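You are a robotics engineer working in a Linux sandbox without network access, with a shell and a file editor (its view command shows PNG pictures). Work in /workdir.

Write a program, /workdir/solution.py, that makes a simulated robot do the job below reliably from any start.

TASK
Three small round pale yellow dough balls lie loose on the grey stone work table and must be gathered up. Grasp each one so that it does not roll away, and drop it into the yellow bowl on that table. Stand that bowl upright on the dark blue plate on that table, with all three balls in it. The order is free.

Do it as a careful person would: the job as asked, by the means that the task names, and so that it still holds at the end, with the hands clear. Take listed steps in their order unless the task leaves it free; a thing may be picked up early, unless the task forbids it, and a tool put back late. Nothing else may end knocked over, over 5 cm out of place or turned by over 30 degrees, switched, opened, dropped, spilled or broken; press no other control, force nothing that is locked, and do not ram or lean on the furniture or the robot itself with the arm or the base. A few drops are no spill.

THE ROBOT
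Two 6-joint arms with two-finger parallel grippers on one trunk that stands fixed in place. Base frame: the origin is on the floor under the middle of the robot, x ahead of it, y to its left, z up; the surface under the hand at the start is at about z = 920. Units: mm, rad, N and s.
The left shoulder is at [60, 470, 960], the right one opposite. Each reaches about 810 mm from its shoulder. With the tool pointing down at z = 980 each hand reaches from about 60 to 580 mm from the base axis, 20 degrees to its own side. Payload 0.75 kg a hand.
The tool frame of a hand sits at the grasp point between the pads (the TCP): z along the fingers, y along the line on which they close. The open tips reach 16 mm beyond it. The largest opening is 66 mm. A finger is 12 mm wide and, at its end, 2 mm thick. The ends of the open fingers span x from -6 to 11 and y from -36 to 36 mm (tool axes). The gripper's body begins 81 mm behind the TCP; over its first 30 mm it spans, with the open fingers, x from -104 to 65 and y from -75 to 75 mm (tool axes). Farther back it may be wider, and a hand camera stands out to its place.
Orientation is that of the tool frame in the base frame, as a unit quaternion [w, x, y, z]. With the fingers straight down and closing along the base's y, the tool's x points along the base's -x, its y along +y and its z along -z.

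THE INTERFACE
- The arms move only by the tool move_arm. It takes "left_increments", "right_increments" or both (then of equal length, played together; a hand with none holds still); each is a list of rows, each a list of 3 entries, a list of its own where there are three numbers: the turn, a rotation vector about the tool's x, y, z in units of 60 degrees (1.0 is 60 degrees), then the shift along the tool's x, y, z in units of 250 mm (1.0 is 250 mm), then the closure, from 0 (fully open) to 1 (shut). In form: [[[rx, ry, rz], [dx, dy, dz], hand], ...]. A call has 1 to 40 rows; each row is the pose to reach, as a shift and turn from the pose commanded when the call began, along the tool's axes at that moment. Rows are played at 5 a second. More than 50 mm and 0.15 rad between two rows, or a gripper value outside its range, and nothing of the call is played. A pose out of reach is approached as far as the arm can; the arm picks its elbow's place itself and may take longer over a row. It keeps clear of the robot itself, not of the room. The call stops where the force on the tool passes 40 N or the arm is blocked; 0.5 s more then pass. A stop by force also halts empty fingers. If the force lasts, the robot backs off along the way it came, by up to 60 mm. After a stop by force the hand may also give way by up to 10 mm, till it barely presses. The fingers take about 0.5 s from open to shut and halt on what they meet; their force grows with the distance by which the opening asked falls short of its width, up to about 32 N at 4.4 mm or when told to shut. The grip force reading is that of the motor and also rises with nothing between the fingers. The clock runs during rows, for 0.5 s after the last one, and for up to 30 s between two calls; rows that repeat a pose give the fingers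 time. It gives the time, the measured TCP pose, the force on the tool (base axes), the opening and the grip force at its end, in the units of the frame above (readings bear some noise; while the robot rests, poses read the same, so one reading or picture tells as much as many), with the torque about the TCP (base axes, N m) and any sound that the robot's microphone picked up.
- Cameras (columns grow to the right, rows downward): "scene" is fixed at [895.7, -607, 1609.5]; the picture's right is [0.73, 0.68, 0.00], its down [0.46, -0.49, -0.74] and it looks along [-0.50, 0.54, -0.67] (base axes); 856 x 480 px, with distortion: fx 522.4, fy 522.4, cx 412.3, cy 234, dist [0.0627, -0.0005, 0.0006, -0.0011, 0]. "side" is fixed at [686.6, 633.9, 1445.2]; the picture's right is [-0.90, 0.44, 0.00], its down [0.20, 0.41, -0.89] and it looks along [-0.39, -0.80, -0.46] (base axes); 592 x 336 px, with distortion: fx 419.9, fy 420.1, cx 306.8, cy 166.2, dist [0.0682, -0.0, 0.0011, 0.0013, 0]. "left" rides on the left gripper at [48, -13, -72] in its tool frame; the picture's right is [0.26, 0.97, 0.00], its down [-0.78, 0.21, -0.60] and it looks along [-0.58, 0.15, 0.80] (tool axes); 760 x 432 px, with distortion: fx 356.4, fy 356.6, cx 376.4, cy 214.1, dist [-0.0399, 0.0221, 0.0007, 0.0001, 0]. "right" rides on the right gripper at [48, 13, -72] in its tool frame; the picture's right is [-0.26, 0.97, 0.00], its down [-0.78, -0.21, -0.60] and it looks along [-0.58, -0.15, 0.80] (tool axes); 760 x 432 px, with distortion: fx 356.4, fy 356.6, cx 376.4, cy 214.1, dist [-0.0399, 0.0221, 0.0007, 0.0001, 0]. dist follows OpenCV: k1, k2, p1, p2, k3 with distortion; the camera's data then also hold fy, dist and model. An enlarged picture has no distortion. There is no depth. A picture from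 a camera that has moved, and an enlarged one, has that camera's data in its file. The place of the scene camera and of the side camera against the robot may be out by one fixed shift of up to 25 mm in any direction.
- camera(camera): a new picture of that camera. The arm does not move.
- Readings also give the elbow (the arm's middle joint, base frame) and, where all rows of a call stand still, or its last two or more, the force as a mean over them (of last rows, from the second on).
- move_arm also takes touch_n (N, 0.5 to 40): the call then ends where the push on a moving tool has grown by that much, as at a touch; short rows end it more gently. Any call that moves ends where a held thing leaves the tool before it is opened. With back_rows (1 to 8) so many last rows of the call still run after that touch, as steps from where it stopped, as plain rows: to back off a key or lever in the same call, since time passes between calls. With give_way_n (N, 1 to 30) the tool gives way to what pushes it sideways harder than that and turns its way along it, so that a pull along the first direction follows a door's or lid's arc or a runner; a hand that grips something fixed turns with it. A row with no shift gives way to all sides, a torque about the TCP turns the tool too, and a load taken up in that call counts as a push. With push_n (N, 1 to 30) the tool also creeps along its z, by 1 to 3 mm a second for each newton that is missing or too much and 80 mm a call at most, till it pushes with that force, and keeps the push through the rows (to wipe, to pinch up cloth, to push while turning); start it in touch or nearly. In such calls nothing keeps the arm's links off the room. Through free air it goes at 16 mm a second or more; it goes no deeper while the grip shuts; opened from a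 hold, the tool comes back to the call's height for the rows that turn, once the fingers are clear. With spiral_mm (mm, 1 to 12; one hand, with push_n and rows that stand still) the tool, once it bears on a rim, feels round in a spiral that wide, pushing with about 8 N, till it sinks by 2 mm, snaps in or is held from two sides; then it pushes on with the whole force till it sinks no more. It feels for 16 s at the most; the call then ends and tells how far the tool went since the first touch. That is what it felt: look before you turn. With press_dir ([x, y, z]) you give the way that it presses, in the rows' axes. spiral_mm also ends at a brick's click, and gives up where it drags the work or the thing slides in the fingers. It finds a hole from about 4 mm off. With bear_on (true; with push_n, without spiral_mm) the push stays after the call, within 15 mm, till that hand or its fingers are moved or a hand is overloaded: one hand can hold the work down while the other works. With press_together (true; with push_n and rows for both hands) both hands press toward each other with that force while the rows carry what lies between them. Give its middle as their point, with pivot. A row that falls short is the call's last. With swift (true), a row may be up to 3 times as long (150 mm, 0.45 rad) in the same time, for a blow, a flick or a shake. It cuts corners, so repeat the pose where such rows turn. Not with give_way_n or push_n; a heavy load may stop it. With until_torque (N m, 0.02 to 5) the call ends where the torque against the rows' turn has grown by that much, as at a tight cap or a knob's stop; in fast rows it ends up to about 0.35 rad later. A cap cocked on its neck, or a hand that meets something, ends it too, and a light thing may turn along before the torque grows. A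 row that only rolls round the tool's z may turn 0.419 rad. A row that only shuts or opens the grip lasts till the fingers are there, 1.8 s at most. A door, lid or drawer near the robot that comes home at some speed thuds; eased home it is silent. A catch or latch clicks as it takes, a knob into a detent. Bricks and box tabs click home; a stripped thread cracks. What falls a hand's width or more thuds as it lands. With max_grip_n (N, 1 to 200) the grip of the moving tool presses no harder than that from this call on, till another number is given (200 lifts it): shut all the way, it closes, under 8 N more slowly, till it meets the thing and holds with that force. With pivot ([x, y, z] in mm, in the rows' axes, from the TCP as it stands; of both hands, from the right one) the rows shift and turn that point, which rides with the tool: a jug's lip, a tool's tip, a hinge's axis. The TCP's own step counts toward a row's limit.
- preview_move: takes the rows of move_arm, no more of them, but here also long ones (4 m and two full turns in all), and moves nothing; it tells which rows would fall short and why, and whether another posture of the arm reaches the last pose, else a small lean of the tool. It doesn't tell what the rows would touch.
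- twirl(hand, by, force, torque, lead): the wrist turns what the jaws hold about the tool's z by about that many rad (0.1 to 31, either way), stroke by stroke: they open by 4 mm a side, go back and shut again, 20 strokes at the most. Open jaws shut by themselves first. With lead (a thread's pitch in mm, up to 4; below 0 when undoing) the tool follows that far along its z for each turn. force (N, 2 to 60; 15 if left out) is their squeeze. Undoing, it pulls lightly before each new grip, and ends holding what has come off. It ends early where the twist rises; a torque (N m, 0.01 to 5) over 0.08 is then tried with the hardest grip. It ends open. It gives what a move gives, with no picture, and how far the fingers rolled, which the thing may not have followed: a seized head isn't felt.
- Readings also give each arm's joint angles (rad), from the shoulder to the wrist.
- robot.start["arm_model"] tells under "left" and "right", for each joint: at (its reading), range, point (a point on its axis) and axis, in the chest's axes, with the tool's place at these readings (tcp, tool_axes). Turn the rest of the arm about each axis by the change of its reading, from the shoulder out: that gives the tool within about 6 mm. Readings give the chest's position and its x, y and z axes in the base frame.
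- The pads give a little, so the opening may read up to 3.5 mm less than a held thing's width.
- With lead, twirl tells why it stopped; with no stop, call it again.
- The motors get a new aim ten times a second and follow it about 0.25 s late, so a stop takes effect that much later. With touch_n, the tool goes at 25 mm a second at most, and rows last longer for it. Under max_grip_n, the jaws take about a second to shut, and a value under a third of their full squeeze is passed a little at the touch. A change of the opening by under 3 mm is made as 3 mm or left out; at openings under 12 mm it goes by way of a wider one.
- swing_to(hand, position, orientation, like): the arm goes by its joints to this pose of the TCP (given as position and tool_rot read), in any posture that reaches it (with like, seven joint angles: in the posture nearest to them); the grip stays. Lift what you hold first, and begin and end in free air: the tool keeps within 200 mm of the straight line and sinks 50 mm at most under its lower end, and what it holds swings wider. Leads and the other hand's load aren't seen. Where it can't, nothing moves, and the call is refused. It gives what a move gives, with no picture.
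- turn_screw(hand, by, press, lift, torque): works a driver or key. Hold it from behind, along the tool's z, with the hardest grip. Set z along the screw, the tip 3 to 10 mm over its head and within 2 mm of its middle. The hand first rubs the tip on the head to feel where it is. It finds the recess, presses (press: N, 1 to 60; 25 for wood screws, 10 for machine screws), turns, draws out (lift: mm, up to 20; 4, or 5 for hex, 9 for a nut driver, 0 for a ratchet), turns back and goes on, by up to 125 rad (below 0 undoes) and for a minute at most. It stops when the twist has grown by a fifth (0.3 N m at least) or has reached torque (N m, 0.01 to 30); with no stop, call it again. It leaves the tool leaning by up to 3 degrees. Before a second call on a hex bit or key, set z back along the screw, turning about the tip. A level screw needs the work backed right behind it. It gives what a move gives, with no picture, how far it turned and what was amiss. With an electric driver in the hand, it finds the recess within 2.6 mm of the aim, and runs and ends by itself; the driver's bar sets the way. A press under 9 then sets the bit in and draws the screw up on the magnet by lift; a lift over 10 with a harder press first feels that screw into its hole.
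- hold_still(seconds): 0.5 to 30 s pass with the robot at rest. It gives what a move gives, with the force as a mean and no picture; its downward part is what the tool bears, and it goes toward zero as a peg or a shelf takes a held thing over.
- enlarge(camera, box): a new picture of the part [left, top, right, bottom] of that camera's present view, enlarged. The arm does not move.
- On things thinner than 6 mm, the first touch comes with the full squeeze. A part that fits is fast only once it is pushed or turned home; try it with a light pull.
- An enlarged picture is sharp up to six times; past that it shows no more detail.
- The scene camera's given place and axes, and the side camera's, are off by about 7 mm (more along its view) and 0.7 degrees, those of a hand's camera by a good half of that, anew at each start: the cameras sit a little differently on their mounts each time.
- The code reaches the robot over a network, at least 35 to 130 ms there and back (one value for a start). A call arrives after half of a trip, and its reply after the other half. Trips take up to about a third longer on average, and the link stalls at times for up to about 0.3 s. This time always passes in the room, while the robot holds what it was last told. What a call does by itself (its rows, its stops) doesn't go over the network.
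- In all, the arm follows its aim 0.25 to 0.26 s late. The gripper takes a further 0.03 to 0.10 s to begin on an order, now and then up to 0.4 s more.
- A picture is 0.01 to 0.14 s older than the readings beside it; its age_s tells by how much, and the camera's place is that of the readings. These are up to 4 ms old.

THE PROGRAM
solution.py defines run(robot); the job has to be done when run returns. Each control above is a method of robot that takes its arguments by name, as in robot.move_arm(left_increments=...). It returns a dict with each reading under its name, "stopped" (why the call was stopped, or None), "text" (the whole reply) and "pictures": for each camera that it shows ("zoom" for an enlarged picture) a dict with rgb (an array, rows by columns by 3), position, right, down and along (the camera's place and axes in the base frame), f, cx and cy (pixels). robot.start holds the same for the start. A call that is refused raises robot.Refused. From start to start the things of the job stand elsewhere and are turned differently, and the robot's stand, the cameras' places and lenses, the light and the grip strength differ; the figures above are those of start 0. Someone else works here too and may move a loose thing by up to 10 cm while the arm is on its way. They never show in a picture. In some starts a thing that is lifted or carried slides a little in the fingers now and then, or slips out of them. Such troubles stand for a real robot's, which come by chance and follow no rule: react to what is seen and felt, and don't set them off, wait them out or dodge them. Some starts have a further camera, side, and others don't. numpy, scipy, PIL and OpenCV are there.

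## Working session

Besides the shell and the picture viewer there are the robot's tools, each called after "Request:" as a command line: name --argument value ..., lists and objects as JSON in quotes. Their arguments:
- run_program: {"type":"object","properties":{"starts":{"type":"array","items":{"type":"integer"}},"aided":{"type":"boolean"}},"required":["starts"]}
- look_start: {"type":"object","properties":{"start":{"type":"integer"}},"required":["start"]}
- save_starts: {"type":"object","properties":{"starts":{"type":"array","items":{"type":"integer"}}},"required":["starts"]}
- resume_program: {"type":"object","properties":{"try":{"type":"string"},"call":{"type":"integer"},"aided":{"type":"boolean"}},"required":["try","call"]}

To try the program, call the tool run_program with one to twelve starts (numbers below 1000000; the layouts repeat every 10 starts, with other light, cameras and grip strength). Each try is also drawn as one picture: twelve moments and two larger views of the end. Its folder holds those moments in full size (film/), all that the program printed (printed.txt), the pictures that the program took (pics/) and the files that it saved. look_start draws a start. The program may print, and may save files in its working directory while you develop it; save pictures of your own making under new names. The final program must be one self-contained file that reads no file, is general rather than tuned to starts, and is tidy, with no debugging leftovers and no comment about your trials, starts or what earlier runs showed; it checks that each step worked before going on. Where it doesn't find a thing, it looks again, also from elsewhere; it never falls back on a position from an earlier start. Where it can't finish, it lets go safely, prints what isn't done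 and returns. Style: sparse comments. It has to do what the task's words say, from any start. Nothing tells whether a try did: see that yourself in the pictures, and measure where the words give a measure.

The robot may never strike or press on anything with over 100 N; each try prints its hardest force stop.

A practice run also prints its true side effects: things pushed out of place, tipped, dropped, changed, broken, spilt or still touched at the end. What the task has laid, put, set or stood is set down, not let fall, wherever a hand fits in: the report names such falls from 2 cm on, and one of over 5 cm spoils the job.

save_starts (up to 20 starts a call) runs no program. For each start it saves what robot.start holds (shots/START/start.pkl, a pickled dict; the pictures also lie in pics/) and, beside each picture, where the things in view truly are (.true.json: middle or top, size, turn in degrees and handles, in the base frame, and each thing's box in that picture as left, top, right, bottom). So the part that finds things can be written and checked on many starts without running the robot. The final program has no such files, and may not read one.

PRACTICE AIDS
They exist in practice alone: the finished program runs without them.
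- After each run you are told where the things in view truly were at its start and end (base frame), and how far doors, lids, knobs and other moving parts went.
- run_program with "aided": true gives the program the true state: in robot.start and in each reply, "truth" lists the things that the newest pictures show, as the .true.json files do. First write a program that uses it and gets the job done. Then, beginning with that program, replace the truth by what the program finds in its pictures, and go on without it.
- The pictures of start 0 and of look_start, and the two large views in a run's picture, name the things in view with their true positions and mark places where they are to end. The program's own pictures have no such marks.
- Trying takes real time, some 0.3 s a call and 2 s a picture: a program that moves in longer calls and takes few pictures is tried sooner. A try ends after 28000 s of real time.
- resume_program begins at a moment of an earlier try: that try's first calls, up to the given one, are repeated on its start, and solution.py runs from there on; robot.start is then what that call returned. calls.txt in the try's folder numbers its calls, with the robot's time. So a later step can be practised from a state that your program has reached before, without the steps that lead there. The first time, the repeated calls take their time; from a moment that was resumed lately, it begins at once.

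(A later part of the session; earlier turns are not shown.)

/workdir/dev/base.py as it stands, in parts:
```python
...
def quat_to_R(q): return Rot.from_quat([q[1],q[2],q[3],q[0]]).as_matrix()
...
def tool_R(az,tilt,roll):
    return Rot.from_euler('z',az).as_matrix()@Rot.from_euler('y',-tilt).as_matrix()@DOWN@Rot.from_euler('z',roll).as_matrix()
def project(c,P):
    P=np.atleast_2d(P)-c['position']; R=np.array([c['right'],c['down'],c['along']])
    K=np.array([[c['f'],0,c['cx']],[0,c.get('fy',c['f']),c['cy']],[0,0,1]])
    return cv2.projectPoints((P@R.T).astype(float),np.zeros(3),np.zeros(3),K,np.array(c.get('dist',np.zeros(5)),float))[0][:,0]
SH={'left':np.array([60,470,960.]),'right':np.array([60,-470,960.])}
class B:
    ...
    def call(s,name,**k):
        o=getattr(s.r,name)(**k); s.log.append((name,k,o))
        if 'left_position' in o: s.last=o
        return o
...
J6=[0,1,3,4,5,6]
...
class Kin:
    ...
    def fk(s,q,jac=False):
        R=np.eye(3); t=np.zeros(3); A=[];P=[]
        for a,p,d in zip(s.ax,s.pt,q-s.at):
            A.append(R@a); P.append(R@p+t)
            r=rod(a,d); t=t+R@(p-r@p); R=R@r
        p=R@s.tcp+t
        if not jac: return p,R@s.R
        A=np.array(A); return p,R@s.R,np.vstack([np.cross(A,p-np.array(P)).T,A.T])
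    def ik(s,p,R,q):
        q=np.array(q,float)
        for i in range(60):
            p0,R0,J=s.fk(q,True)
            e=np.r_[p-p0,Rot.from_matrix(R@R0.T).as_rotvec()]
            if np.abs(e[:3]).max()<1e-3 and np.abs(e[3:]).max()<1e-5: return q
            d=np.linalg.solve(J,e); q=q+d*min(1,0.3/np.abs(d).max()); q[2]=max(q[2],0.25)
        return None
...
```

Request:
run_program --starts '[1,13]'

```text
start 1: the program ran to its end; ended at 190 s after 170 calls; force stops 0; side effects: none; picture: runs/003_start1/film.png
truly, at the start (base frame, mm): masa ball middle [559.0, 72.0, 935.0], turned 27.0 degrees; egg bowl middle [371.0, -138.0, 950.0], turned -135.0 degrees; masa ball middle [409.0, -18.0, 935.0], turned -125.0 degrees; masa ball middle [554.0, -27.0, 935.0], turned 91.0 degrees; side plate middle [528.0, -277.0, 932.0], turned 153.0 degrees; pasta roller crank middle [665.0, 309.0, 972.0], turned to 0.0 degrees (shut 0.0, open 360.0)
truly, at the end (base frame, mm): masa ball middle [559.0, 72.0, 935.0], turned 27.0 degrees; egg bowl middle [428.0, -133.0, 950.0], turned -134.0 degrees; masa ball middle [409.0, -18.0, 935.0], turned -125.0 degrees; masa ball middle [554.0, -27.0, 935.0], turned 91.0 degrees; side plate middle [528.0, -277.0, 932.0], turned 153.0 degrees; pasta roller crank middle [665.0, 309.0, 972.0], turned to 0.0 degrees (shut 0.0, open 360.0)
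truly, parts that move: pasta roller crank turns from 0 (shut) to 360 (open) degrees: 0 at the start, 0 to 0 on the way, 0 at the end; kitchen scale tare button slides from 0 (shut) to 2 (open) mm: -0 at the start, -0 to -0 on the way, -0 at the end; front pasta roll turns from 0 (shut) to 360 (open) degrees: 0 at the start, 0 to 0 on the way, 0 at the end; pasta thickness dial turns from 0 (shut) to 180 (open) degrees: -0 at the start, -0 to -0 on the way, -0 at the end; back pasta roll turns from 0 (shut) to 360 (open) degrees: 0 at the start, 0 to 0 on the way, 0 at the end
clock: 1.4
left_position: [300.2, 470.0, 1165.8]
left_tool_rot: [-0.003, -0.001, 1.0, 0.001]
left_force: [-1.9, 1.2, -2.8]
left_torque: [-0.1, -0.29, -0.03]
left_width: 66.0
left_grasp_force: 0.0
left_joint angles: [0.002, -0.328, 0.0, 1.552, -0.003, 1.925, 0.002]
left_elbow: [20.1, 470.1, 1263.1]
right_position: [419.0, -200.0, 1058.8]
right_tool_rot: [0.077, -0.314, 0.946, 0.025]
right_force: [3.1, 2.5, 7.9]
right_torque: [-0.28, 0.16, -0.02]
right_width: 66.0
right_grasp_force: 0.2
right_joint angles: [0.646, 0.197, 0.0, 1.328, 0.0, 1.454, 0.003]
right_elbow: [153.9, -400.0, 1242.0]
chest position: [0.2, 0.2, 959.8]
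chest axes: [[1.0, 0.0, 0.0], [0.0, 1.0, 0.0], [0.0, 0.0, 1.0]]
clock: 96.5
left_position: [417.9, 203.7, 1054.1]
left_tool_rot: [0.07, 0.311, 0.947, -0.024]
left_force: [-13.1, 10.2, -6.5]
left_torque: [0.27, 0.34, -0.02]
left_width: 66.0
left_grasp_force: 0.0
left_joint angles: [0.639, 0.195, 0.0, 1.344, 0.002, 1.454, 0.002]
left_elbow: [153.9, 400.0, 1243.1]
right_position: [305.0, -398.3, 1154.5]
right_tool_rot: [-0.007, -0.002, 1.0, -0.003]
right_force: [10.5, 3.9, 7.5]
right_torque: [0.01, -0.32, 0.0]
right_width: 66.0
right_grasp_force: 0.1
right_joint angles: [0.286, -0.286, 0.0, 1.555, -0.002, 1.89, 0.281]
right_elbow: [33.1, -477.9, 1265.2]
chest position: [0.2, 0.2, 959.8]
chest axes: [[1.0, -0.0001, 0.0], [0.0001, 1.0, 0.0], [0.0, 0.0, 1.0]]
left 22 clock: 152.8
left_position: [571.7, 96.1, 1079.6]
left_tool_rot: [0.255, 0.272, 0.924, -0.082]
left_force: [-11.9, 10.4, -4.7]
left_torque: [-0.29, -0.3, -0.11]
left_width: 66.0
left_grasp_force: 0.0
left_joint angles: [0.639, 0.827, 0.0, 0.29, -0.023, 1.484, 0.061]
left_elbow: [270.1, 314.1, 1119.1]
left hand out of reach, approached as far as the arm can: row 1 (row 1: the arm is stretched; short by 6.0 mm and 0.017 rad)
right_position: [301.7, -399.7, 1155.9]
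right_tool_rot: [-0.007, -0.001, 1.0, -0.003]
right_force: [1.8, 0.1, 0.9]
right_torque: [-0.01, -0.04, 0.04]
right_width: 66.0
right_grasp_force: 0.0
right_joint angles: [0.284, -0.298, 0.0, 1.559, 0.0, 1.895, 0.281]
right_elbow: [30.1, -479.0, 1264.1]
left joints allow a turn about the tool's z of: [2.967, -2.967]
chest position: [0.2, 0.2, 959.8]
chest axes: [[1.0, 0.0, 0.0], [0.0, 1.0, 0.0], [0.0, 0.0, 1.0]]

start 13: the program ran to its end; ended at 193 s after 170 calls; force stops 0; side effects: none; picture: runs/003_start13/film.png
truly, at the start (base frame, mm): masa ball middle [534.0, 26.0, 935.0], turned 112.0 degrees; egg bowl middle [333.0, -73.0, 950.0], turned 36.0 degrees; masa ball middle [453.0, 98.0, 935.0], turned 78.0 degrees; masa ball middle [463.0, 4.0, 935.0], turned -135.0 degrees; side plate middle [509.0, -170.0, 932.0], turned -135.0 degrees; pasta roller crank middle [630.0, 344.0, 972.0], turned to 0.0 degrees (shut 0.0, open 360.0)
truly, at the end (base frame, mm): masa ball middle [534.0, 26.0, 935.0], turned 112.0 degrees; egg bowl middle [333.0, -73.0, 950.0], turned 36.0 degrees; masa ball middle [453.0, 98.0, 935.0], turned 78.0 degrees; masa ball middle [463.0, 4.0, 935.0], turned -135.0 degrees; side plate middle [560.0, -251.0, 932.0], turned -136.0 degrees; pasta roller crank middle [630.0, 344.0, 972.0], turned to 0.0 degrees (shut 0.0, open 360.0); front pasta roll middle [700.0, 226.0, 1032.0], turned to 0.0 degrees (shut 0.0, open 360.0)
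truly, parts that move: pasta roller crank turns from 0 (shut) to 360 (open) degrees: 0 at the start, 0 to 0 on the way, 0 at the end; kitchen scale tare button slides from 0 (shut) to 2 (open) mm: -0 at the start, -0 to -0 on the way, -0 at the end; front pasta roll turns from 0 (shut) to 360 (open) degrees: 0 at the start, 0 to 0 on the way, 0 at the end; back pasta roll turns from 0 (shut) to 360 (open) degrees: 0 at the start, 0 to 0 on the way, 0 at the end
clock: 1.6
left_position: [300.5, 470.2, 1165.0]
left_tool_rot: [-0.003, 0.001, 1.0, 0.0]
left_force: [-0.8, 1.4, -1.7]
left_torque: [-0.07, -0.26, -0.03]
left_width: 66.1
left_grasp_force: 0.0
left_joint angles: [-0.002, -0.328, 0.0, 1.553, 0.0, 1.923, -0.003]
left_elbow: [19.0, 469.9, 1262.9]
right_position: [422.0, -197.3, 1043.1]
right_tool_rot: [0.061, -0.315, 0.947, 0.02]
right_force: [16.5, 12.5, 5.8]
right_torque: [-0.24, 0.2, -0.06]
right_width: 66.1
right_grasp_force: 0.0
right_joint angles: [0.646, 0.234, 0.0, 1.326, 0.0, 1.452, 0.002]
right_elbow: [162.0, -392.9, 1237.9]
chest position: [0.1, 0.1, 959.9]
chest axes: [[1.0, 0.0, 0.0], [0.0, 1.0, 0.0], [0.0, 0.0, 1.0]]
clock: 97.6
left_position: [417.6, 203.7, 1054.6]
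left_tool_rot: [0.073, 0.314, 0.946, -0.025]
left_force: [-11.6, 9.3, -5.7]
left_torque: [0.21, 0.26, -0.02]
left_width: 66.1
left_grasp_force: 0.0
left_joint angles: [0.639, 0.192, 0.0, 1.349, 0.002, 1.449, -0.002]
left_elbow: [153.0, 401.0, 1243.0]
right_position: [304.7, -398.5, 1154.3]
right_tool_rot: [-0.008, -0.002, 1.0, -0.003]
right_force: [10.4, 4.9, 7.9]
right_torque: [-0.02, -0.31, -0.01]
right_width: 66.1
right_grasp_force: 0.0
right_joint angles: [0.284, -0.288, 0.0, 1.555, -0.002, 1.892, 0.278]
right_elbow: [33.1, -478.0, 1265.1]
chest position: [0.1, 0.1, 959.9]
chest axes: [[1.0, -0.0001, 0.0], [0.0001, 1.0, 0.0], [0.0, 0.0, 1.0]]
left 22 clock: 154.9
left_position: [570.6, 95.7, 1079.7]
left_tool_rot: [0.253, 0.27, 0.926, -0.082]
left_force: [-10.3, 7.4, -2.3]
left_torque: [-0.23, -0.23, -0.06]
left_width: 66.1
left_grasp_force: 0.1
left_joint angles: [0.639, 0.834, 0.0, 0.276, -0.019, 1.496, 0.066]
left_elbow: [271.2, 313.9, 1117.1]
left hand out of reach, approached as far as the arm can: row 1 (row 1: the arm is stretched; short by 6.0 mm and 0.0 rad)
right_position: [301.7, -399.3, 1155.9]
right_tool_rot: [-0.008, -0.002, 1.0, -0.002]
right_force: [1.3, 0.9, 0.1]
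right_torque: [-0.04, -0.04, 0.04]
right_width: 66.1
right_grasp_force: 0.0
right_joint angles: [0.284, -0.297, 0.0, 1.559, 0.0, 1.897, 0.279]
right_elbow: [31.3, -478.9, 1264.0]
left joints allow a turn about the tool's z of: [3.142, -2.967]
chest position: [0.1, 0.1, 959.9]
chest axes: [[1.0, 0.0, 0.0], [0.0, 1.0, 0.0], [0.0, 0.0, 1.0]]
```

```bash
cd /workdir; python3 -c "import matplotlib; print(matplotlib.__version__)"; cat > dev/fric.py <<'E'
import sys; sys.path.insert(0,'dev')
from base import *
np.set_printoptions(linewidth=200,suppress=True,precision=1)
am,data=pickle.load(open(sys.argv[1]+'/data.pkl','rb'))
K={h:Kin({'arm_model':am},h) for h in ('left','right')}
prev=None; rows=[]
for n,(h,cp,cR,o) in enumerate(data):
    k=K[h]; q=np.array(o[h+'_joint angles'])[J6]
    p,R,J=k.fk(q,True)
    pm=np.array(o[h+'_position']); Rm=quat_to_R(o[h+'_tool_rot'])
    qm=k.ik(pm,Rm,q)
    qc=k.ik(cp,cR,q)
    if qc is None or qm is None: continue
    tau=J.T@np.r_[np.array(o[h+'_force'])/1000,o[h+'_torque']]
    if prev is not None:
        rows.append((h,(qc-q)*1000,(q-prev[0])*1000,tau,q,(qc-prev[1])*1000))
        if n<int(sys.argv[2]): print(n,'fkerr',p-pm,'lag',(qc-q)*1000,'dq',(q-prev[0])*1000,'tau',np.round(tau*10,0))
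    prev=(q,qc)
for h in K:
    L=np.array([r[1] for r in rows if r[0]==h]); D=np.array([r[2] for r in rows if r[0]==h]); T=np.array([r[3] for r in rows if r[0]==h])
    for j in range(6):
        up=D[:,j]>4; dn=D[:,j]<-4
        A=np.c_[T[:,j],np.ones(len(T))]; c=np.linalg.lstsq(A,L[:,j],rcond=None)[0]
        print(h,j,'up %.1f+-%.1f dn %.1f+-%.1f'%(L[up,j].mean(),L[up,j].std(),L[dn,j].mean(),L[dn,j].std()),'range',L[:,j].min().round(),L[:,j].max().round(),'fit',c,'res',(A@c-L[:,j]).std().round(1))
E
python3 dev/fric.py runs/003_start1 58; python3 dev/fric.py runs/003_start13 0
```

```text
1 fkerr [-0.   0.3  0.3] lag [-2.7 -3.7  3.6 -0.8 -4.6 -4.4] dq [-51.   9.  77.  58. -59. -20.] tau [  7. -25. -26.   3.  -5.   0.]
2 fkerr [-0.4  0.  -0.3] lag [  0.7  -3.2 -16.2  -1.    1.1  -5.1] dq [ 16.  26. -24. -25.  26.   0.] tau [-1. 19. 57. -1. 32.  0.]
3 fkerr [-0.2 -0.2  0.2] lag [ -5.8  -4.7 -13.7   7.1   3.1  -2.4] dq [-12.   4. -18.   2.  21. -21.] tau [ 6. 23. 59.  1. 32.  0.]
4 fkerr [-0.4  0.1  0.5] lag [-3.5 -6.8 -2.8  6.1 -4.8  0.4] dq [-4.  1.  0.  5.  0. -4.] tau [ 1.  4. 29. -1. 19.  0.]
5 fkerr [ 0.2 -0.6  0.5] lag [  1.4 -24.3 -17.6   0.    6.1   2.4] dq [  54.    2. -145.  -89.  124.   61.] tau [-7. 36. 41. -1. 12. -0.]
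6 fkerr [-0.   0.2 -0. ] lag [ -1.7 -26.7   1.9  -3.5  -5.7   1.1] dq [ -1.   0.  21.  -7. -25. -10.] tau [  1. -16. -46.   1. -27.   1.]
7 fkerr [-0.3  0.   0.1] lag [  0.9 -11.2 -18.2   1.    4.1  -0.5] dq [  5.   0. -24.  -2.  21.   3.] tau [-4. 24. 52.  0. 28. -1.]
8 fkerr [-0.1  0.1  0.6] lag [  0.9 -14.7  -8.7  -2.9  -2.7   1. ] dq [ 0.  0. -2.  0.  0.  0.] tau [-1. 24. 47.  1. 26.  0.]
9 fkerr [-0.3  0.2  0.5] lag [  0.9 -14.7  -6.7  -2.9  -2.7   1. ] dq [ 0.  0. -2.  0.  0.  0.] tau [ 1. 14. 36.  2. 21.  0.]
10 fkerr [-0.3 -0.1  0. ] lag [  3.8 -12.4  -5.5   4.1   3.2   0.1] dq [ 24.   0.  18.  74. -10. -21.] tau [ -1. -19. -37.  -1. -18.   0.]
11 fkerr [ 0.5 -0.5  0.1] lag [  0.2 -38.9   0.8  -3.6  -2.2   1.3] dq [ -2. -12.  54.  -6. -30. -29.] tau [  2.  -9. -57.   2. -39.   0.]
12 fkerr [ 0.1 -0.2 -0.3] lag [ -2.  -41.1   4.1   2.4  -4.4   2.4] dq [ -3. -14.  40.  -7. -30.  -2.] tau [  2. -10. -61.   1. -40.  -0.]
13 fkerr [ 0.1 -0.2  0.4] lag [  1.6 -35.9   0.2   5.7  -3.4   1. ] dq [ 0. -2.  2.  0. -1.  9.] tau [  2.  -8. -49.  -0. -33.  -1.]
14 fkerr [ 0.3 -0.   0.4] lag [  2.7  -1.2 -17.2  -1.8  -0.    2.2] dq [ 10.  37. -53.   0. -13. 118.] tau [-1. 21. 59. -0. 39. -0.]
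15 fkerr [ 0.2 -0.   0.5] lag [ -2.   -1.  -17.9   0.3   5.    4.8] dq [ -7.  21. -56.   0.  32.   0.] tau [ 4. 22. 60.  2. 37. -0.]
16 fkerr [ 0.1  0.1 -0. ] lag [  3.6  -4.1 -15.5  -1.3   3.2   8.7] dq [  6.   3. -12. -12.   3.  14.] tau [-1. 23. 58.  1. 35. -0.]
17 fkerr [ 0.1 -0.4  0.4] lag [  2.3   1.3 -19.5   2.    3.    3.1] dq [ 5.  7. -5. -7.  2. 14.] tau [-5. 18. 55. -1. 38. -0.]
18 fkerr [ 0.2 -0.5  0.8] lag [  2.3   1.3 -17.5   2.    3.    3.1] dq [ 0.  0. -2.  0.  0.  0.] tau [-1.  8. 41.  1. 31. -0.]
19 fkerr [-0.4  0.4  0.1] lag [  2.7 -40.2   3.1  -3.3  -0.5  -3.9] dq [ 30. -15.  11. -26.  19. -63.] tau [ -2.  -9. -54.  -1. -43.   0.]
20 fkerr [-0.1 -0.1 -0. ] lag [  5.2  -6.8 -10.3  -5.7  -9.7   3.6] dq [ 10.   1. -12.  -2.  -2.  27.] tau [-2. 20. 58.  1. 41. -0.]
21 fkerr [ 0.1  0.  -0.2] lag [  0.9  -6.8 -15.8   3.7   3.6  -4.7] dq [ 9.  2. -4.  2. -1.  0.] tau [-0.  9. 28. -0. 20.  0.]
22 fkerr [-0.1  0.  -0.1] lag [ -2.3  -2.5 -20.1   3.9   8.6  -1.7] dq [  0.   2. -14.   5.  10. -11.] tau [-3. 20. 61. -1. 39.  0.]
23 fkerr [ 0.1  0.  -0.5] lag [ -4.5 -37.   -1.    5.4  -3.3  -7.3] dq [-84. -70. 107.  25. -40. -84.] tau [  0. -11. -58.  -1. -39.   0.]
24 fkerr [ 0.3  0.3 -0.2] lag [ -0.7 -33.6  -1.7   0.2  -2.2  -3.8] dq [-31.  -2.  36.  21. -33. -29.] tau [  2. -12. -47.   0. -30.   0.]
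25 fkerr [-0.3  0.4  0.6] lag [ -3.4 -18.3 -10.2   1.6   1.1  -1.6] dq [ 0. -2.  0.  1.  0. -2.] tau [ 6.  7. 11.  3.  3.  0.]
26 fkerr [ 0.  -0.3  0.9] lag [ -2.1 -13.  -17.    0.9   6.   -5.7] dq [-4.  0. -2.  0.  2. -2.] tau [ 3. 24. 38.  1. 16.  0.]
27 fkerr [-0.  -0.2  0.7] lag [ -2.1 -13.  -16.    0.9   6.   -5.7] dq [ 0.  0. -1.  0.  0.  0.] tau [ 4. 19. 31.  2. 13.  0.]
28 fkerr [ 0.2 -0.2  0.6] lag [  3.1  -2.  -21.8  -2.   -6.5   4.2] dq [  18.  370. -428.   -8. -363.   44.] tau [-10.  28.  67.  -2.  53.   1.]
29 fkerr [-0.1 -0.1  0.2] lag [ 3.8 -6.7  2.  -4.3 -7.7  6.6] dq [ 47.  37.  16. -68. -76. 106.] tau [ -4. -40. -36.  -2. -14.   0.]
30 fkerr [-0.4  0.1 -0.8] lag [  4.1 -49.9   3.5  -8.5  -9.4   7.3] dq [  7.  -3. 124. -16. -87.  32.] tau [  1. -14. -66.  -1. -49.  -0.]
31 fkerr [ 0.3 -0.3 -0.8] lag [ -2.4 -47.7 -10.5   4.6   3.8  -1.7] dq [ -9.  -7.   5.  12.  -5. -21.] tau [  5.  18. -19.   0. -23.  -0.]
32 fkerr [ 0.3  0.  -0.4] lag [  0.6 -42.9 -19.2   2.8   2.3   3.8] dq [ 0.  0. -4.  2.  7.  0.] tau [-6. 45. 37. -1. 12. -0.]
33 fkerr [-0.5  0.5 -0.3] lag [ -4.2  -7.8 -13.2   2.1  -1.4  -0.8] dq [ -31.    5. -155.    5.  117. -109.] tau [-1. 39. 77.  1. 54. -0.]
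34 fkerr [-0.2  0.3  0.2] lag [  0.   -0.4 -29.7   2.1  12.1   0.8] dq [  10.   75. -153.  -31.   96.   30.] tau [-7. 39. 75.  1. 59.  0.]
35 fkerr [ 0.4 -0.7  0.7] lag [ -2.2  -2.3 -13.2   2.9   5.5  -7.9] dq [-4.  3. -2. -2. -4. -3.] tau [ 5. -3. 14.  2. 16.  0.]
36 fkerr [ 0.2 -0.3 -0.1] lag [  1.5 -10.  -10.2  -0.2  -5.5  -3.5] dq [ 0. 11. -9.  0. 11.  0.] tau [-8. 42. 73.  1. 57.  1.]
37 fkerr [ 0.3 -0.3 -0.3] lag [  1.5 -12.   -7.2  -0.2  -5.5  -3.5] dq [ 0.  2. -3.  0.  0.  0.] tau [-3. 34. 65.  2. 52.  0.]
38 fkerr [ 0.5 -0.3 -0.5] lag [ -3.4 -45.4  -1.4   8.1  -3.8  -1.8] dq [ -45. -159.  216.  101.  -87.  -33.] tau [  8. -17. -66.   2. -52.  -0.]
39 fkerr [ 0.1 -0.   0.1] lag [ -2.1  -6.1 -23.9   2.8   6.7  -2.9] dq [-12.   0. -28.  30.  10. -34.] tau [ 9. 33. 66.  2. 47.  0.]
40 fkerr [ 0.7 -0.6 -0.3] lag [ -1.   -4.3 -18.7   5.9   2.1  -3.5] dq [ -4.  12. -52.  10.  38.   0.] tau [ 4. 35. 71. -1. 53. -0.]
41 fkerr [ 0.1 -0.1 -0.3] lag [  0.1 -17.1  -3.4   1.3  -2.5  -3.5] dq [  0.   0.  17.   2. -19.   0.] tau [  3. -28. -43.   1. -27.  -0.]
42 fkerr [-0.2  0.2  0.3] lag [  2.7  -1.2 -24.9  -2.6   5.7   2.1] dq [  37.  176. -342.  -70.  248.   -1.] tau [-8. 41. 68. -2. 63.  0.]
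43 fkerr [ 0.5 -0.4 -0.4] lag [ -2.2 -46.1  -5.4   4.3   2.5  -6.4] dq [ -2. -24.  68. -10. -16. -13.] tau [  6. -36. -74.   2. -70.   1.]
44 fkerr [ 0.2 -0.5 -0.3] lag [ -2.7 -40.3 -14.    5.4  -0.7  -0.1] dq [ -5.   2. -17.   3.  21.  -5.] tau [ 2. 53. 44.  1. 22.  0.]
45 fkerr [ 0.3 -0.3  0.6] lag [  0.5 -41.7 -10.9   0.4   3.4   0. ] dq [  0. -11.  26.   0. -21.   9.] tau [  3. -34. -76.  -1. -71.  -0.]
46 fkerr [ 0.3 -0.2 -0.4] lag [  0.5 -41.7 -12.9   0.4   3.4   0. ] dq [0. 0. 2. 0. 0. 0.] tau [ -0. -23. -61.  -2. -60.  -0.]
47 fkerr [ 0.   0.3 -0.3] lag [  1.1 -17.1  -0.5   1.9  -9.    5.8] dq [ 59.  -2.  17.   4. -48.  96.] tau [ -2. -23. -25.  -1. -15.  -0.]
48 fkerr [ 0.1 -0.2  0.3] lag [ 4.  -6.3 -5.3 -6.1 -5.1  5.4] dq [ 16.  18.   0. -21. -32.  17.] tau [ -2. -25. -14.  -0.  -1.  -0.]
49 fkerr [0.2 0.1 0.1] lag [ -0.4  -3.4 -24.5   4.5   8.4  -2. ] dq [  4.  59. -98.  -7.  51.  -7.] tau [-3. 48. 73. -0. 64. -0.]
50 fkerr [0.  0.  0.1] lag [  0.2   6.7 -43.7   6.6  20.4  -5.4] dq [  0.  21. -47.   0.  26.  -1.] tau [-5. 39. 63. -2. 60. -0.]
51 fkerr [ 0.4 -0.2 -0.2] lag [ -1.1 -52.3   6.5   1.6  -7.7  -0.2] dq [ -81. -199.  444.  108. -255. -149.] tau [ -4. -20. -69.  -1. -54.  -0.]
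52 fkerr [-0.1 -0.4 -0.7] lag [  4.   -4.3 -19.9  -3.3   3.4   3.9] dq [  9.   0. -25. -17.   7.  42.] tau [ 1. 32. 70. -0. 51. -0.]
53 fkerr [ 0.1  0.1 -0.1] lag [  2.2  -7.1 -15.   -4.1  -1.1   6.3] dq [  2.  16. -52. -13.  38.  11.] tau [ 1. 38. 76.  0. 56.  0.]
54 fkerr [ 0.   0.2 -0.7] lag [  1.3  -4.1 -23.2  -0.8   3.1   1.2] dq [ 0.  2. -7. -5.  4.  8.] tau [ 1. 36. 72.  0. 56.  0.]
55 fkerr [ 0.  -0.  -0.3] lag [  1.3  -4.1 -21.2  -0.8   3.1   1.2] dq [ 0.  0. -2.  0.  0.  0.] tau [-3. 31. 62. -0. 47.  0.]
56 fkerr [-0.1  0.7  0.7] lag [ -0.5 -34.6   5.9   4.    1.  -10.9] dq [   40.  -597.   771.   -24.     0. -1530.] tau [ -4.  -6. -52.  -1. -36.   1.]
57 fkerr [ 0.  -0.4  0.1] lag [ -4.5 -29.5  -1.4   5.7   4.5  -7.6] dq [-47. -14.  28.  22.  28. -67.] tau [  4.  -4. -48.   2. -35.   0.]
left 0 up 3.6+-1.3 dn -2.5+-2.0 range -6.0 6.0 fit [-4.5  0.2] res 2.2
left 1 up -3.9+-7.4 dn -41.4+-6.4 range -53.0 4.0 fit [  2.2 -23.8] res 16.2
left 2 up -2.8+-4.5 dn -17.2+-6.2 range -34.0 6.0 fit [ -1.4 -10. ] res 5.7
left 3 up 3.3+-2.8 dn -3.1+-2.9 range -12.0 9.0 fit [-2.7  0.1] res 3.9
left 4 up 5.0+-5.5 dn -4.4+-4.2 range -14.0 15.0 fit [0.4 0.8] res 5.9
left 5 up 3.2+-3.3 dn -1.6+-3.5 range -9.0 11.0 fit [-20.1   1.7] res 3.9
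right 0 up 2.7+-1.8 dn -2.9+-1.4 range -6.0 7.0 fit [-3.9  0.1] res 2.3
right 1 up -3.4+-4.2 dn -39.9+-6.6 range -52.0 7.0 fit [  2.6 -18. ] res 14.0
right 2 up -0.0+-4.4 dn -18.3+-6.3 range -44.0 6.0 fit [-1.6 -8.3] res 5.5
right 3 up 3.5+-3.0 dn -2.0+-3.5 range -11.0 9.0 fit [0.9 0.5] res 3.8
right 4 up 3.8+-4.8 dn -3.6+-4.2 range -10.0 20.0 fit [ 0.5 -0.2] res 5.1
right 5 up 4.1+-2.5 dn -2.3+-3.1 range -11.0 11.0 fit [-16.9   0.2] res 4.1
left 0 up 2.2+-1.3 dn -2.6+-2.3 range -6.0 5.0 fit [-4.5 -0.4] res 2.2
left 1 up -3.8+-6.8 dn -41.7+-10.6 range -61.0 6.0 fit [  2.8 -24.7] res 16.6
left 2 up 0.1+-4.9 dn -15.2+-7.8 range -43.0 17.0 fit [-1.6 -7.5] res 5.8
left 3 up 3.7+-3.5 dn -1.0+-3.2 range -8.0 10.0 fit [-1.8  1.6] res 3.9
left 4 up 2.4+-5.8 dn -4.8+-4.5 range -15.0 18.0 fit [ 0.6 -0.8] res 5.5
left 5 up 2.7+-3.1 dn -3.8+-4.0 range -9.0 10.0 fit [-43.6  -0.1] res 4.4
right 0 up 2.1+-1.4 dn -2.2+-1.4 range -5.0 5.0 fit [-3.4 -0. ] res 2.0
right 1 up -4.0+-4.5 dn -40.6+-7.3 range -54.0 5.0 fit [  2.6 -18.9] res 14.4
right 2 up 1.3+-6.2 dn -16.5+-8.1 range -40.0 13.0 fit [-1.6 -6.8] res 6.7
right 3 up 3.5+-3.4 dn -2.1+-3.0 range -9.0 11.0 fit [3.4 0.3] res 3.6
right 4 up 1.4+-6.8 dn -4.7+-4.4 range -13.0 19.0 fit [ 0.7 -1.5] res 5.8
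right 5 up 4.5+-3.5 dn -2.3+-2.7 range -8.0 14.0 fit [-41.9   0.5] res 4.1Traceback (most recent call last):
  File "<string>", line 1, in <module>
    import matplotlib; print(matplotlib.__version__)
    ^^^^^^^^^^^^^^^^^
ModuleNotFoundError: No module named 'matplotlib'
```

```bash
cd /workdir; cat >> dev/base.py <<'E'
PLAY=np.array([2.5,18,8,2.5,3,3])/1000; SAG=np.array([0,-21,-8,0,0,0])/1000
def rotvec(R): return Rot.from_matrix(R).as_rotvec()
class Arm:
    def __init__(s,b,h):
        s.b=b; s.h=h; s.k=Kin(b.r.start,h); s.sag=SAG.copy(); s.grip=0.
        s.cmd=s.k.fk(s.q()+SAG*0.7)
    def pose(s): return s.b.pose(s.h)
    def q(s):
        q=np.array(s.b.last[s.h+'_joint angles'])[J6]; r=s.k.ik(*s.pose(),q)
        return q if r is None else r
    def follow(s,poses,step=25,hold=1,**kw):
        p0,R0=s.pose(); q=s.q(); way=[]
        for p,R in poses:
            rv=rotvec(R0.T@R); n=int(max(1,np.ceil(np.linalg.norm(p-p0)/step),np.ceil(np.linalg.norm(rv)/0.09)))
            way+=[(p0+(p-p0)*t,R0@Rot.from_rotvec(rv*t).as_matrix()) for t in np.arange(1,n+1)/n]
            p0,R0=p,R
        qc=s.k.ik(*s.cmd,q); side=np.clip((qc-q-s.sag)/PLAY,-1,1); cmds=[]; ref=q.copy(); q0=q.copy()
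        for p,R in way:
            qn=s.k.ik(p,R,q)
            if qn is None: print('unreach'); continue
            q=qn; mv=np.abs(q-ref)>0.0015
            side=np.where(mv,np.sign(q-ref),side); ref=np.where(mv,q,ref)
            cmds.append(s.k.fk(q+s.sag+side*PLAY))
        cmds+=[cmds[-1]]*hold
        while cmds:
            part,cmds=cmds[:40],cmds[40:]; cp,cR=s.cmd
            rows=[[list(rotvec(cR.T@R)/(np.pi/3)),list(cR.T@(p-cp)/250),s.grip] for p,R in part]
            o=s.b.call('move_arm',**{s.h+'_increments':rows},**kw); s.cmd=part[-1]
            if o['stopped'] or 'out of reach' in o['text']: print(o['text'])
        qm=s.q(); lag=s.k.ik(*s.cmd,qm)-qm
        moved=(qm-q0)*side>0.002
        s.sag=np.where(moved,s.sag+0.7*(lag-side*PLAY-s.sag),np.clip(s.sag,lag-PLAY,lag+PLAY))
        return o
    def go(s,p,R,tol=1.5,n=3,**kw):
        out=''
        for i in range(n):
            s.follow([(p,R)],**kw); e=s.pose()[0]-p; out+=' '+str(np.round(e,1))
            if np.linalg.norm(e)<tol: break
        print(s.h,np.round(p),out,np.round(np.degrees(np.linalg.norm(rotvec(s.pose()[1].T@R))),1),s.b.last['clock'])
    def look(s,tag):
        o=s.b.call('camera',camera=s.h); s.b.shots.append((tag,s.h,s.pose(),o['pictures'][s.h],o.get('truth'),s.b.last[s.h+'_width']))
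    def set_grip(s,g,**kw):
        s.grip=g; return s.b.call('move_arm',**{s.h+'_increments':[[[0,0,0],[0,0,0],g]]*2},**kw)
def tilt_for(h,p,reach=585):
    d=p-SH[h]; r=np.hypot(d[0],d[1])
    for t in np.radians(np.arange(0,60,2.)):
        if np.hypot(r-200*np.sin(t),d[2]+200*np.cos(t))<reach: return t
    return t
E
cat dev/base.py > solution.py; cat >> solution.py <<'E'
def run(robot):
    b=B(robot); b.shots=[]
    try:
        A={h:Arm(b,h) for h in SH}
        def truth():
            T=b.call('camera',camera='scene')['truth']
            return [np.array(t['centre']) for t in T if 'ball' in t['name']],[np.array(t['centre']) for t in T if 'bowl' in t['name']][0],[np.array(t['centre']) for t in T if 'plate' in t['name']][0]
        def park(h):
            sg=1 if h=='left' else -1; p=np.array([300,sg*430,1150.]); d=p-SH[h]
            A[h].go(p,tool_R(np.arctan2(d[1],d[0]),0,0),n=1)
        park('left'); park('right')
        balls,bowl,plate=truth()
        for h in SH:
            a=A[h]; ball=min(balls,key=lambda p:np.linalg.norm(p-SH[h]))
            d=ball-SH[h]; az=np.arctan2(d[1],d[0]); R=tool_R(az,max(0.2,tilt_for(h,ball+[0,0,50])),0)
            for z in (160,100,60,35,60,100):
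                a.go(ball-z*R[:,2],R); a.look('ball%d'%z)
            a.go(ball-150*R[:,2],R)
            for g in (0.5,0.9,0): a.set_grip(g); a.look('grip')
            balls,bowl,plate=truth()
            d=bowl-SH[h]; az=np.arctan2(d[1],d[0]); u=np.array([np.cos(az),np.sin(az),0])
            R=tool_R(az,max(0.3,tilt_for(h,bowl+[0,0,80])),0)
            for z in (180,110):
                a.go(bowl-z*R[:,2],R); a.look('bowl%d'%z)
            if h=='right':
                rim=bowl-70*u+[0,0,25]
                for roll in (90,-90):
                    R=tool_R(az,0.45,np.radians(roll))
                    for z in (120,50,120):
                        a.go(rim-z*R[:,2],R); a.look('rim%d'%z)
                    a.go(rim-z*R[:,2],tool_R(az,0.45,0))
            park(h)
    finally:
        pickle.dump(b.shots,open('shots.pkl','wb'))
E
```

```text
(no output)
```

Request:
run_program --starts '[4,7]' --aided true

```text
start 4: the program ran to its end; ended at 112 s after 101 calls; force stops 0; side effects: none; picture: runs/004_start4/film.png
truly, at the start (base frame, mm): masa ball middle [565.0, -5.0, 935.0], turned 126.0 degrees; egg bowl middle [416.0, -139.0, 950.0], turned 54.0 degrees; masa ball middle [477.0, -23.0, 935.0], turned 119.0 degrees; masa ball middle [623.0, -60.0, 935.0], turned 31.0 degrees; side plate middle [586.0, -307.0, 932.0], turned 165.0 degrees
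truly, at the end (base frame, mm): masa ball middle [565.0, -5.0, 935.0], turned 126.0 degrees; egg bowl middle [416.0, -139.0, 950.0], turned 54.0 degrees; masa ball middle [477.0, -23.0, 935.0], turned 119.0 degrees; masa ball middle [623.0, -60.0, 935.0], turned 31.0 degrees; side plate middle [586.0, -307.0, 932.0], turned 165.0 degrees
truly, parts that move: front pasta roll turns from 0 (shut) to 360 (open) degrees: 0 at the start, 0 to 0 on the way, 0 at the end; pasta roller crank turns from 0 (shut) to 360 (open) degrees: 0 at the start, 0 to 0 on the way, 0 at the end; back pasta roll turns from 0 (shut) to 360 (open) degrees: 0 at the start, 0 to 0 on the way, 0 at the end; kitchen scale tare button slides from 0 (shut) to 2 (open) mm: -0 at the start, -0 to -0 on the way, -0 at the end; pasta thickness dial turns from 0 (shut) to 180 (open) degrees: -0 at the start, -0 to -0 on the way, -0 at the end
left [ 300.  430. 1150.]  [-0.9 -1.3  1. ] 0.5 1.2
right [ 300. -430. 1150.]  [-3.8  0.1  4.7] 0.8 4.1
left [ 425.   38. 1074.]  [ 2.2  0.5 -5.7] [ 1.8  1.5 -6.3] [ 0.3  0.8 -1.8] 0.5 10.5
left [ 445.   15. 1022.]  [-1.4 -0.1  3.7] [-0.2  0.1 -1.4] 0.3 13.1
left [458.  -0. 987.]  [-0.9 -0.4  1.5] [-0.1 -1.1 -0.3] 0.2 15.4
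left [466. -10. 965.]  [ 1.2 -0.8 -1.3] [ 1.1 -0.5 -3.1] [ 0.4  0.6 -4.2] 0.4 18.9
left [458.  -0. 987.]  [ 0.2  1.2 -0.9] 0.3 20.2
left [ 445.   15. 1022.]  [-0.7  0.6  0.9] 0.3 21.6
left [ 429.   34. 1065.]  [-0.7  0.2  1.8] [ 0.2  0.4 -0.8] 0.5 23.9
left [ 344.  -17. 1061.]  [-0.  -0.4  3.8] [-0.5 -0.5  3.1] [-0.2 -0.4  1.2] 0.3 32.3
left [ 372.  -64. 1018.]  [ 0.6  0.6 -1.8] [ 0.8 -0.8  0.1] 0.5 34.8
left [ 300.  430. 1150.]  [-0.8  4.1  2.5] 1.4 40.0
right [ 440.  -63. 1085.]  [ 1.6  0.1 -8.5] [ 0.5 -0.5  0.1] 0.2 45.4
right [ 454.  -48. 1029.]  [-0.6  0.3 -3.7] [1.4 0.1 2. ] [-0.7  1.2 -2.7] 0.4 49.0
right [463. -38. 991.]  [-0.8 -0.5 -0.1] 0.5 50.3
right [469. -32. 968.]  [-0.4 -0.2 -2. ] [-0.3  0.9  1.8] [-0.8  1.  -4.8] 0.2 53.7
right [463. -38. 991.]  [ 1.  -0.2 -1.9] [ 0.8 -0.2  0.2] 0.2 56.0
right [ 454.  -48. 1029.]  [0.1 0.1 1.7] [-1.1 -0.3 -0.7] 0.2 58.4
right [ 442.  -61. 1076.]  [-0.  -0.3  0.1] 0.1 60.0
right [ 377. -175. 1122.]  [-2.2 -2.6  5.5] [ 0.1 -0.7  0.8] 0.4 67.3
right [ 392. -161. 1055.]  [-0.9 -1.5 -1.1] [ 0.2  0.5 -0.8] 0.2 69.9
right [ 327. -222. 1083.]  [-0.6 -0.7  5. ] [ 0.5  0.9 -1.5] [-1.1 -0.7  1. ] 0.2 76.5
right [ 349. -201. 1020.]  [ 0.3 -0.4 -1.5] [-0.1 -1.   1.2] [ 0.7  1.  -1.9] 0.6 80.2
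right [ 327. -222. 1083.]  [-0.3  0.1  3.7] [ 0.6  0.5 -2.1] [-0.5 -0.4  0.9] 0.4 83.9
right [ 327. -222. 1083.]  [ 0.1  1.1 -2.5] [ 0.3 -1.6  2.9] [-0.3  1.2 -1.8] 0.5 90.6
right [ 327. -222. 1083.]  [-0.3 -1.3  4.7] [-0.6  1.6 -3.7] [ 0.3 -0.7 -0.1] 0.4 97.1
right [ 349. -201. 1020.]  [ 0.7  0.1 -2.4] [ 0.3 -0.5  0.6] 0.3 99.6
right [ 327. -222. 1083.]  [-0.4  0.8  2.7] [-0.2  0.1  1.6] [ 1.2 -0.1 -3.4] 0.7 103.2
right [ 327. -222. 1083.]  [-1.9 -1.5  1.4] [-0.3 -0.8 -3. ] [-0.6  0.1  3. ] 0.3 109.8
right [ 300. -430. 1150.]  [ 3.3  0.8 -1.3] 0.2 112.5

start 7: the program ran to its end; ended at 117 s after 103 calls; force stops 0; side effects: none; picture: runs/004_start7/film.png
truly, at the start (base frame, mm): masa ball middle [518.0, 115.0, 935.0], turned -153.0 degrees; egg bowl middle [322.0, -105.0, 950.0], turned 40.0 degrees; masa ball middle [388.0, -2.0, 935.0], turned 149.0 degrees; masa ball middle [418.0, 63.0, 935.0], turned -127.0 degrees; side plate middle [540.0, -243.0, 932.0], turned 0.0 degrees; pasta roller crank middle [630.0, 344.0, 972.0], turned to 0.0 degrees (shut 0.0, open 360.0)
truly, at the end (base frame, mm): masa ball middle [518.0, 115.0, 935.0], turned -153.0 degrees; egg bowl middle [322.0, -105.0, 950.0], turned 40.0 degrees; masa ball middle [388.0, -2.0, 935.0], turned 149.0 degrees; masa ball middle [418.0, 63.0, 935.0], turned -127.0 degrees; side plate middle [540.0, -243.0, 932.0], turned 0.0 degrees; pasta roller crank middle [630.0, 344.0, 972.0], turned to 0.0 degrees (shut 0.0, open 360.0)
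truly, parts that move: pasta roller crank turns from 0 (shut) to 360 (open) degrees: 0 at the start, 0 to 0 on the way, 0 at the end; front pasta roll turns from 0 (shut) to 360 (open) degrees: 0 at the start, 0 to 0 on the way, 0 at the end; back pasta roll turns from 0 (shut) to 360 (open) degrees: 0 at the start, 0 to 0 on the way, 0 at the end; kitchen scale tare button slides from 0 (shut) to 2 (open) mm: -0 at the start, -0 to -0 on the way, -0 at the end; pasta thickness dial turns from 0 (shut) to 180 (open) degrees: -0 at the start, -0 to -0 on the way, -0 at the end
left [ 300.  430. 1150.]  [-0.8  1.9  1.9] 0.6 1.3
right [ 300. -430. 1150.]  [-2.7 -0.7  4.9] 1.0 4.2
left [ 397.   87. 1092.]  [-0.8 -2.2 -6.4] [ 1.3 -0.7 -0.3] 0.2 9.2
left [ 405.   78. 1033.]  [-1.9 -0.1 -1.6] [ 0.4 -0.4 -0.8] 0.3 11.8
left [410.  72. 994.]  [-0.2  0.6  0.2] 0.2 13.2
left [413.  68. 969.]  [-0.9  1.2 -0.2] [ 0.9 -1.2 -0.1] [ 1.  -0.1 -0.2] 0.2 16.6
left [410.  72. 994.]  [ 0.3 -1.3 -3. ] [-0.6 -0.4 -1.5] [ 1.7 -0.2  1.4] 0.3 20.1
left [ 405.   78. 1033.]  [-1.8  2.5 -0.2] [-1.3  0.1  1.9] [0.1 0.4 0.9] 0.3 23.6
left [ 398.   85. 1082.]  [ 2.  -1.8  3.3] [ 0.1 -0.5 -1.4] 0.1 26.1
left [ 285.  -23. 1106.]  [-1.5  3.4 -0.6] [-0.5  1.2  2.4] [-0.4  0.6  0.2] 0.2 34.9
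left [ 299.  -55. 1045.]  [-1.2  0.2 -0.3] 0.2 36.5
left [ 300.  430. 1150.]  [1.9 1.9 2.7] 0.7 41.5
right [ 370.  -28. 1092.]  [ 0.3  0.8 -7.1] [-0.5 -0.3  7. ] [ 0.3  1.3 -8.3] 0.8 47.9
right [ 377.  -18. 1033.]  [-0.5  0.6 -3.9] [-0.7  0.5 -0.3] 0.2 50.6
right [381. -12. 994.]  [-1.2 -0.4  3.1] [1.6 0.2 0.8] [0.4 0.1 0.4] 0.3 54.1
right [384.  -8. 969.]  [-3.5 -0.5 -2.2] [ 1.4 -0.2  1.1] [ 0.5 -0.4  0.2] 0.3 57.6
right [381. -12. 994.]  [-1.1 -0.9  0.5] 0.5 58.8
right [ 377.  -18. 1033.]  [-0.5  0.6 -0.1] 0.2 60.2
right [ 371.  -26. 1082.]  [ 0.4  0.5 -0.6] 0.5 61.8
right [ 291. -148. 1122.]  [0.4 0.7 2.7] [ 0.2 -0.9  1.6] [ 1.3  1.2 -2.9] 0.5 70.8
right [ 303. -131. 1055.]  [-1.8 -0.7  2.4] [-0.1 -0.2 -1.3] 0.3 73.4
right [ 251. -204. 1083.]  [-0.2 -2.5  4.7] [-0.8  0.4 -1.3] [1.  1.  0.3] 0.4 80.1
right [ 268. -180. 1020.]  [-0.8 -0.5 -2.1] [-0.2  0.4  0.5] 0.2 82.7
right [ 251. -204. 1083.]  [-0.3 -1.9  5.3] [-0.7  0.6 -3.6] [-1.3 -1.3  3.1] 0.5 86.4
right [ 251. -204. 1083.]  [ 4.1  2.4 -2.9] [-0.6 -0.5  2.8] [-0.4  0.1 -2.7] 0.4 93.0
right [ 251. -204. 1083.]  [-1.1 -0.3  4.6] [ 0.2  1.9 -7.2] [-0.  -1.6  3.2] 0.6 99.7
right [ 268. -180. 1020.]  [ 0.5 -0.3 -7.1] [-0.5  0.7  4.3] [-0.5 -0.1 -2.3] 0.5 103.3
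right [ 251. -204. 1083.]  [-1.1 -3.6  5. ] [ 1.   1.5 -2.3] [ 0.4 -1.3  3. ] 0.3 107.0
right [ 251. -204. 1083.]  [ 1.7  2.5 -5.5] [-0.4 -0.7  6. ] [ 1.8  1.1 -3.6] 0.5 113.7
right [ 300. -430. 1150.]  [ 0.9  0.2 -0.8] 0.2 116.5
```

Request:
save_starts --starts '[20,21,22,23,24,25,26,27,28,29,30,31,32,33,34,35,36,37,38,39]'

```text
shots/20: start.pkl, pics/000_scene.true.json, pics/000_right.true.json, pics/000_left.true.json, pics/000_side.true.json
shots/21: start.pkl, pics/000_scene.true.json, pics/000_right.true.json, pics/000_left.true.json, pics/000_side.true.json
shots/22: start.pkl, pics/000_scene.true.json, pics/000_right.true.json, pics/000_left.true.json, pics/000_side.true.json
shots/23: start.pkl, pics/000_scene.true.json, pics/000_right.true.json, pics/000_left.true.json, pics/000_side.true.json
shots/24: start.pkl, pics/000_scene.true.json, pics/000_right.true.json, pics/000_left.true.json, pics/000_side.true.json
shots/25: start.pkl, pics/000_scene.true.json, pics/000_right.true.json, pics/000_left.true.json, pics/000_side.true.json
shots/26: start.pkl, pics/000_scene.true.json, pics/000_right.true.json, pics/000_left.true.json, pics/000_side.true.json
shots/27: start.pkl, pics/000_scene.true.json, pics/000_right.true.json, pics/000_left.true.json, pics/000_side.true.json
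shots/28: start.pkl, pics/000_scene.true.json, pics/000_right.true.json, pics/000_left.true.json, pics/000_side.true.json
shots/29: start.pkl, pics/000_scene.true.json, pics/000_right.true.json, pics/000_left.true.json, pics/000_side.true.json
shots/30: start.pkl, pics/000_scene.true.json, pics/000_right.true.json, pics/000_left.true.json, pics/000_side.true.json
shots/31: start.pkl, pics/000_scene.true.json, pics/000_right.true.json, pics/000_left.true.json, pics/000_side.true.json
shots/32: start.pkl, pics/000_scene.true.json, pics/000_right.true.json, pics/000_left.true.json, pics/000_side.true.json
shots/33: start.pkl, pics/000_scene.true.json, pics/000_right.true.json, pics/000_left.true.json, pics/000_side.true.json
shots/34: start.pkl, pics/000_scene.true.json, pics/000_right.true.json, pics/000_left.true.json, pics/000_side.true.json
shots/35: start.pkl, pics/000_scene.true.json, pics/000_right.true.json, pics/000_left.true.json, pics/000_side.true.json
shots/36: start.pkl, pics/000_scene.true.json, pics/000_right.true.json, pics/000_left.true.json, pics/000_side.true.json
shots/37: start.pkl, pics/000_scene.true.json, pics/000_right.true.json, pics/000_left.true.json, pics/000_side.true.json
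shots/38: start.pkl, pics/000_scene.true.json, pics/000_right.true.json, pics/000_left.true.json, pics/000_side.true.json
shots/39: start.pkl, pics/000_scene.true.json, pics/000_right.true.json, pics/000_left.true.json, pics/000_side.true.json
```

```bash
cd /workdir; cat > dev/show3.py <<'E'
import sys; sys.path.insert(0,'dev')
from base import *
S=pickle.load(open(sys.argv[1]+'/shots.pkl','rb'))
idx=[int(a) for a in sys.argv[2].split(',')]
ims=[]
for i in idx:
    tag,h,pose,c,T,w=S[i]
    im=c['rgb'][:,:,::-1].copy()
    for t in T:
        if 'size' in t:
            u,v=project(c,np.array(t['centre']))[0]
            if abs(u)<2000 and abs(v)<2000: cv2.drawMarker(im,(int(u),int(v)),(0,0,255),0,14,2)
    p,R=pose
    for y in (-w/2,w/2):
        for x in (-6,6):
            u,v=project(c,p+R@[x,y,16])[0]; cv2.circle(im,(int(u),int(v)),3,(0,255,0),-1)
    u,v=project(c,p)[0]; cv2.circle(im,(int(u),int(v)),3,(255,255,0),-1)
    cv2.putText(im,f'{i} {h} {tag}',(5,25),0,0.8,(0,255,0),2)
    ims.append(cv2.resize(im,None,fx=0.7,fy=0.7,interpolation=cv2.INTER_AREA))
while len(ims)%3: ims.append(ims[0]*0)
cv2.imwrite('dev/z.png',np.vstack([np.hstack(ims[i:i+3]) for i in range(0,len(ims),3)]))
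print([(i,s[0],s[1]) for i,s in enumerate(S)])
E
python3 dev/show3.py runs/004_start4 0,1,2,3,6,7,9,10,13,14,20,21,22,23,26
```

```text
[(0, 'ball160', 'left'), (1, 'ball100', 'left'), (2, 'ball60', 'left'), (3, 'ball35', 'left'), (4, 'ball60', 'left'), (5, 'ball100', 'left'), (6, 'grip', 'left'), (7, 'grip', 'left'), (8, 'grip', 'left'), (9, 'bowl180', 'left'), (10, 'bowl110', 'left'), (11, 'ball160', 'right'), (12, 'ball100', 'right'), (13, 'ball60', 'right'), (14, 'ball35', 'right'), (15, 'ball60', 'right'), (16, 'ball100', 'right'), (17, 'grip', 'right'), (18, 'grip', 'right'), (19, 'grip', 'right'), (20, 'bowl180', 'right'), (21, 'bowl110', 'right'), (22, 'rim120', 'right'), (23, 'rim50', 'right'), (24, 'rim120', 'right'), (25, 'rim120', 'right'), (26, 'rim50', 'right'), (27, 'rim120', 'right')]
```

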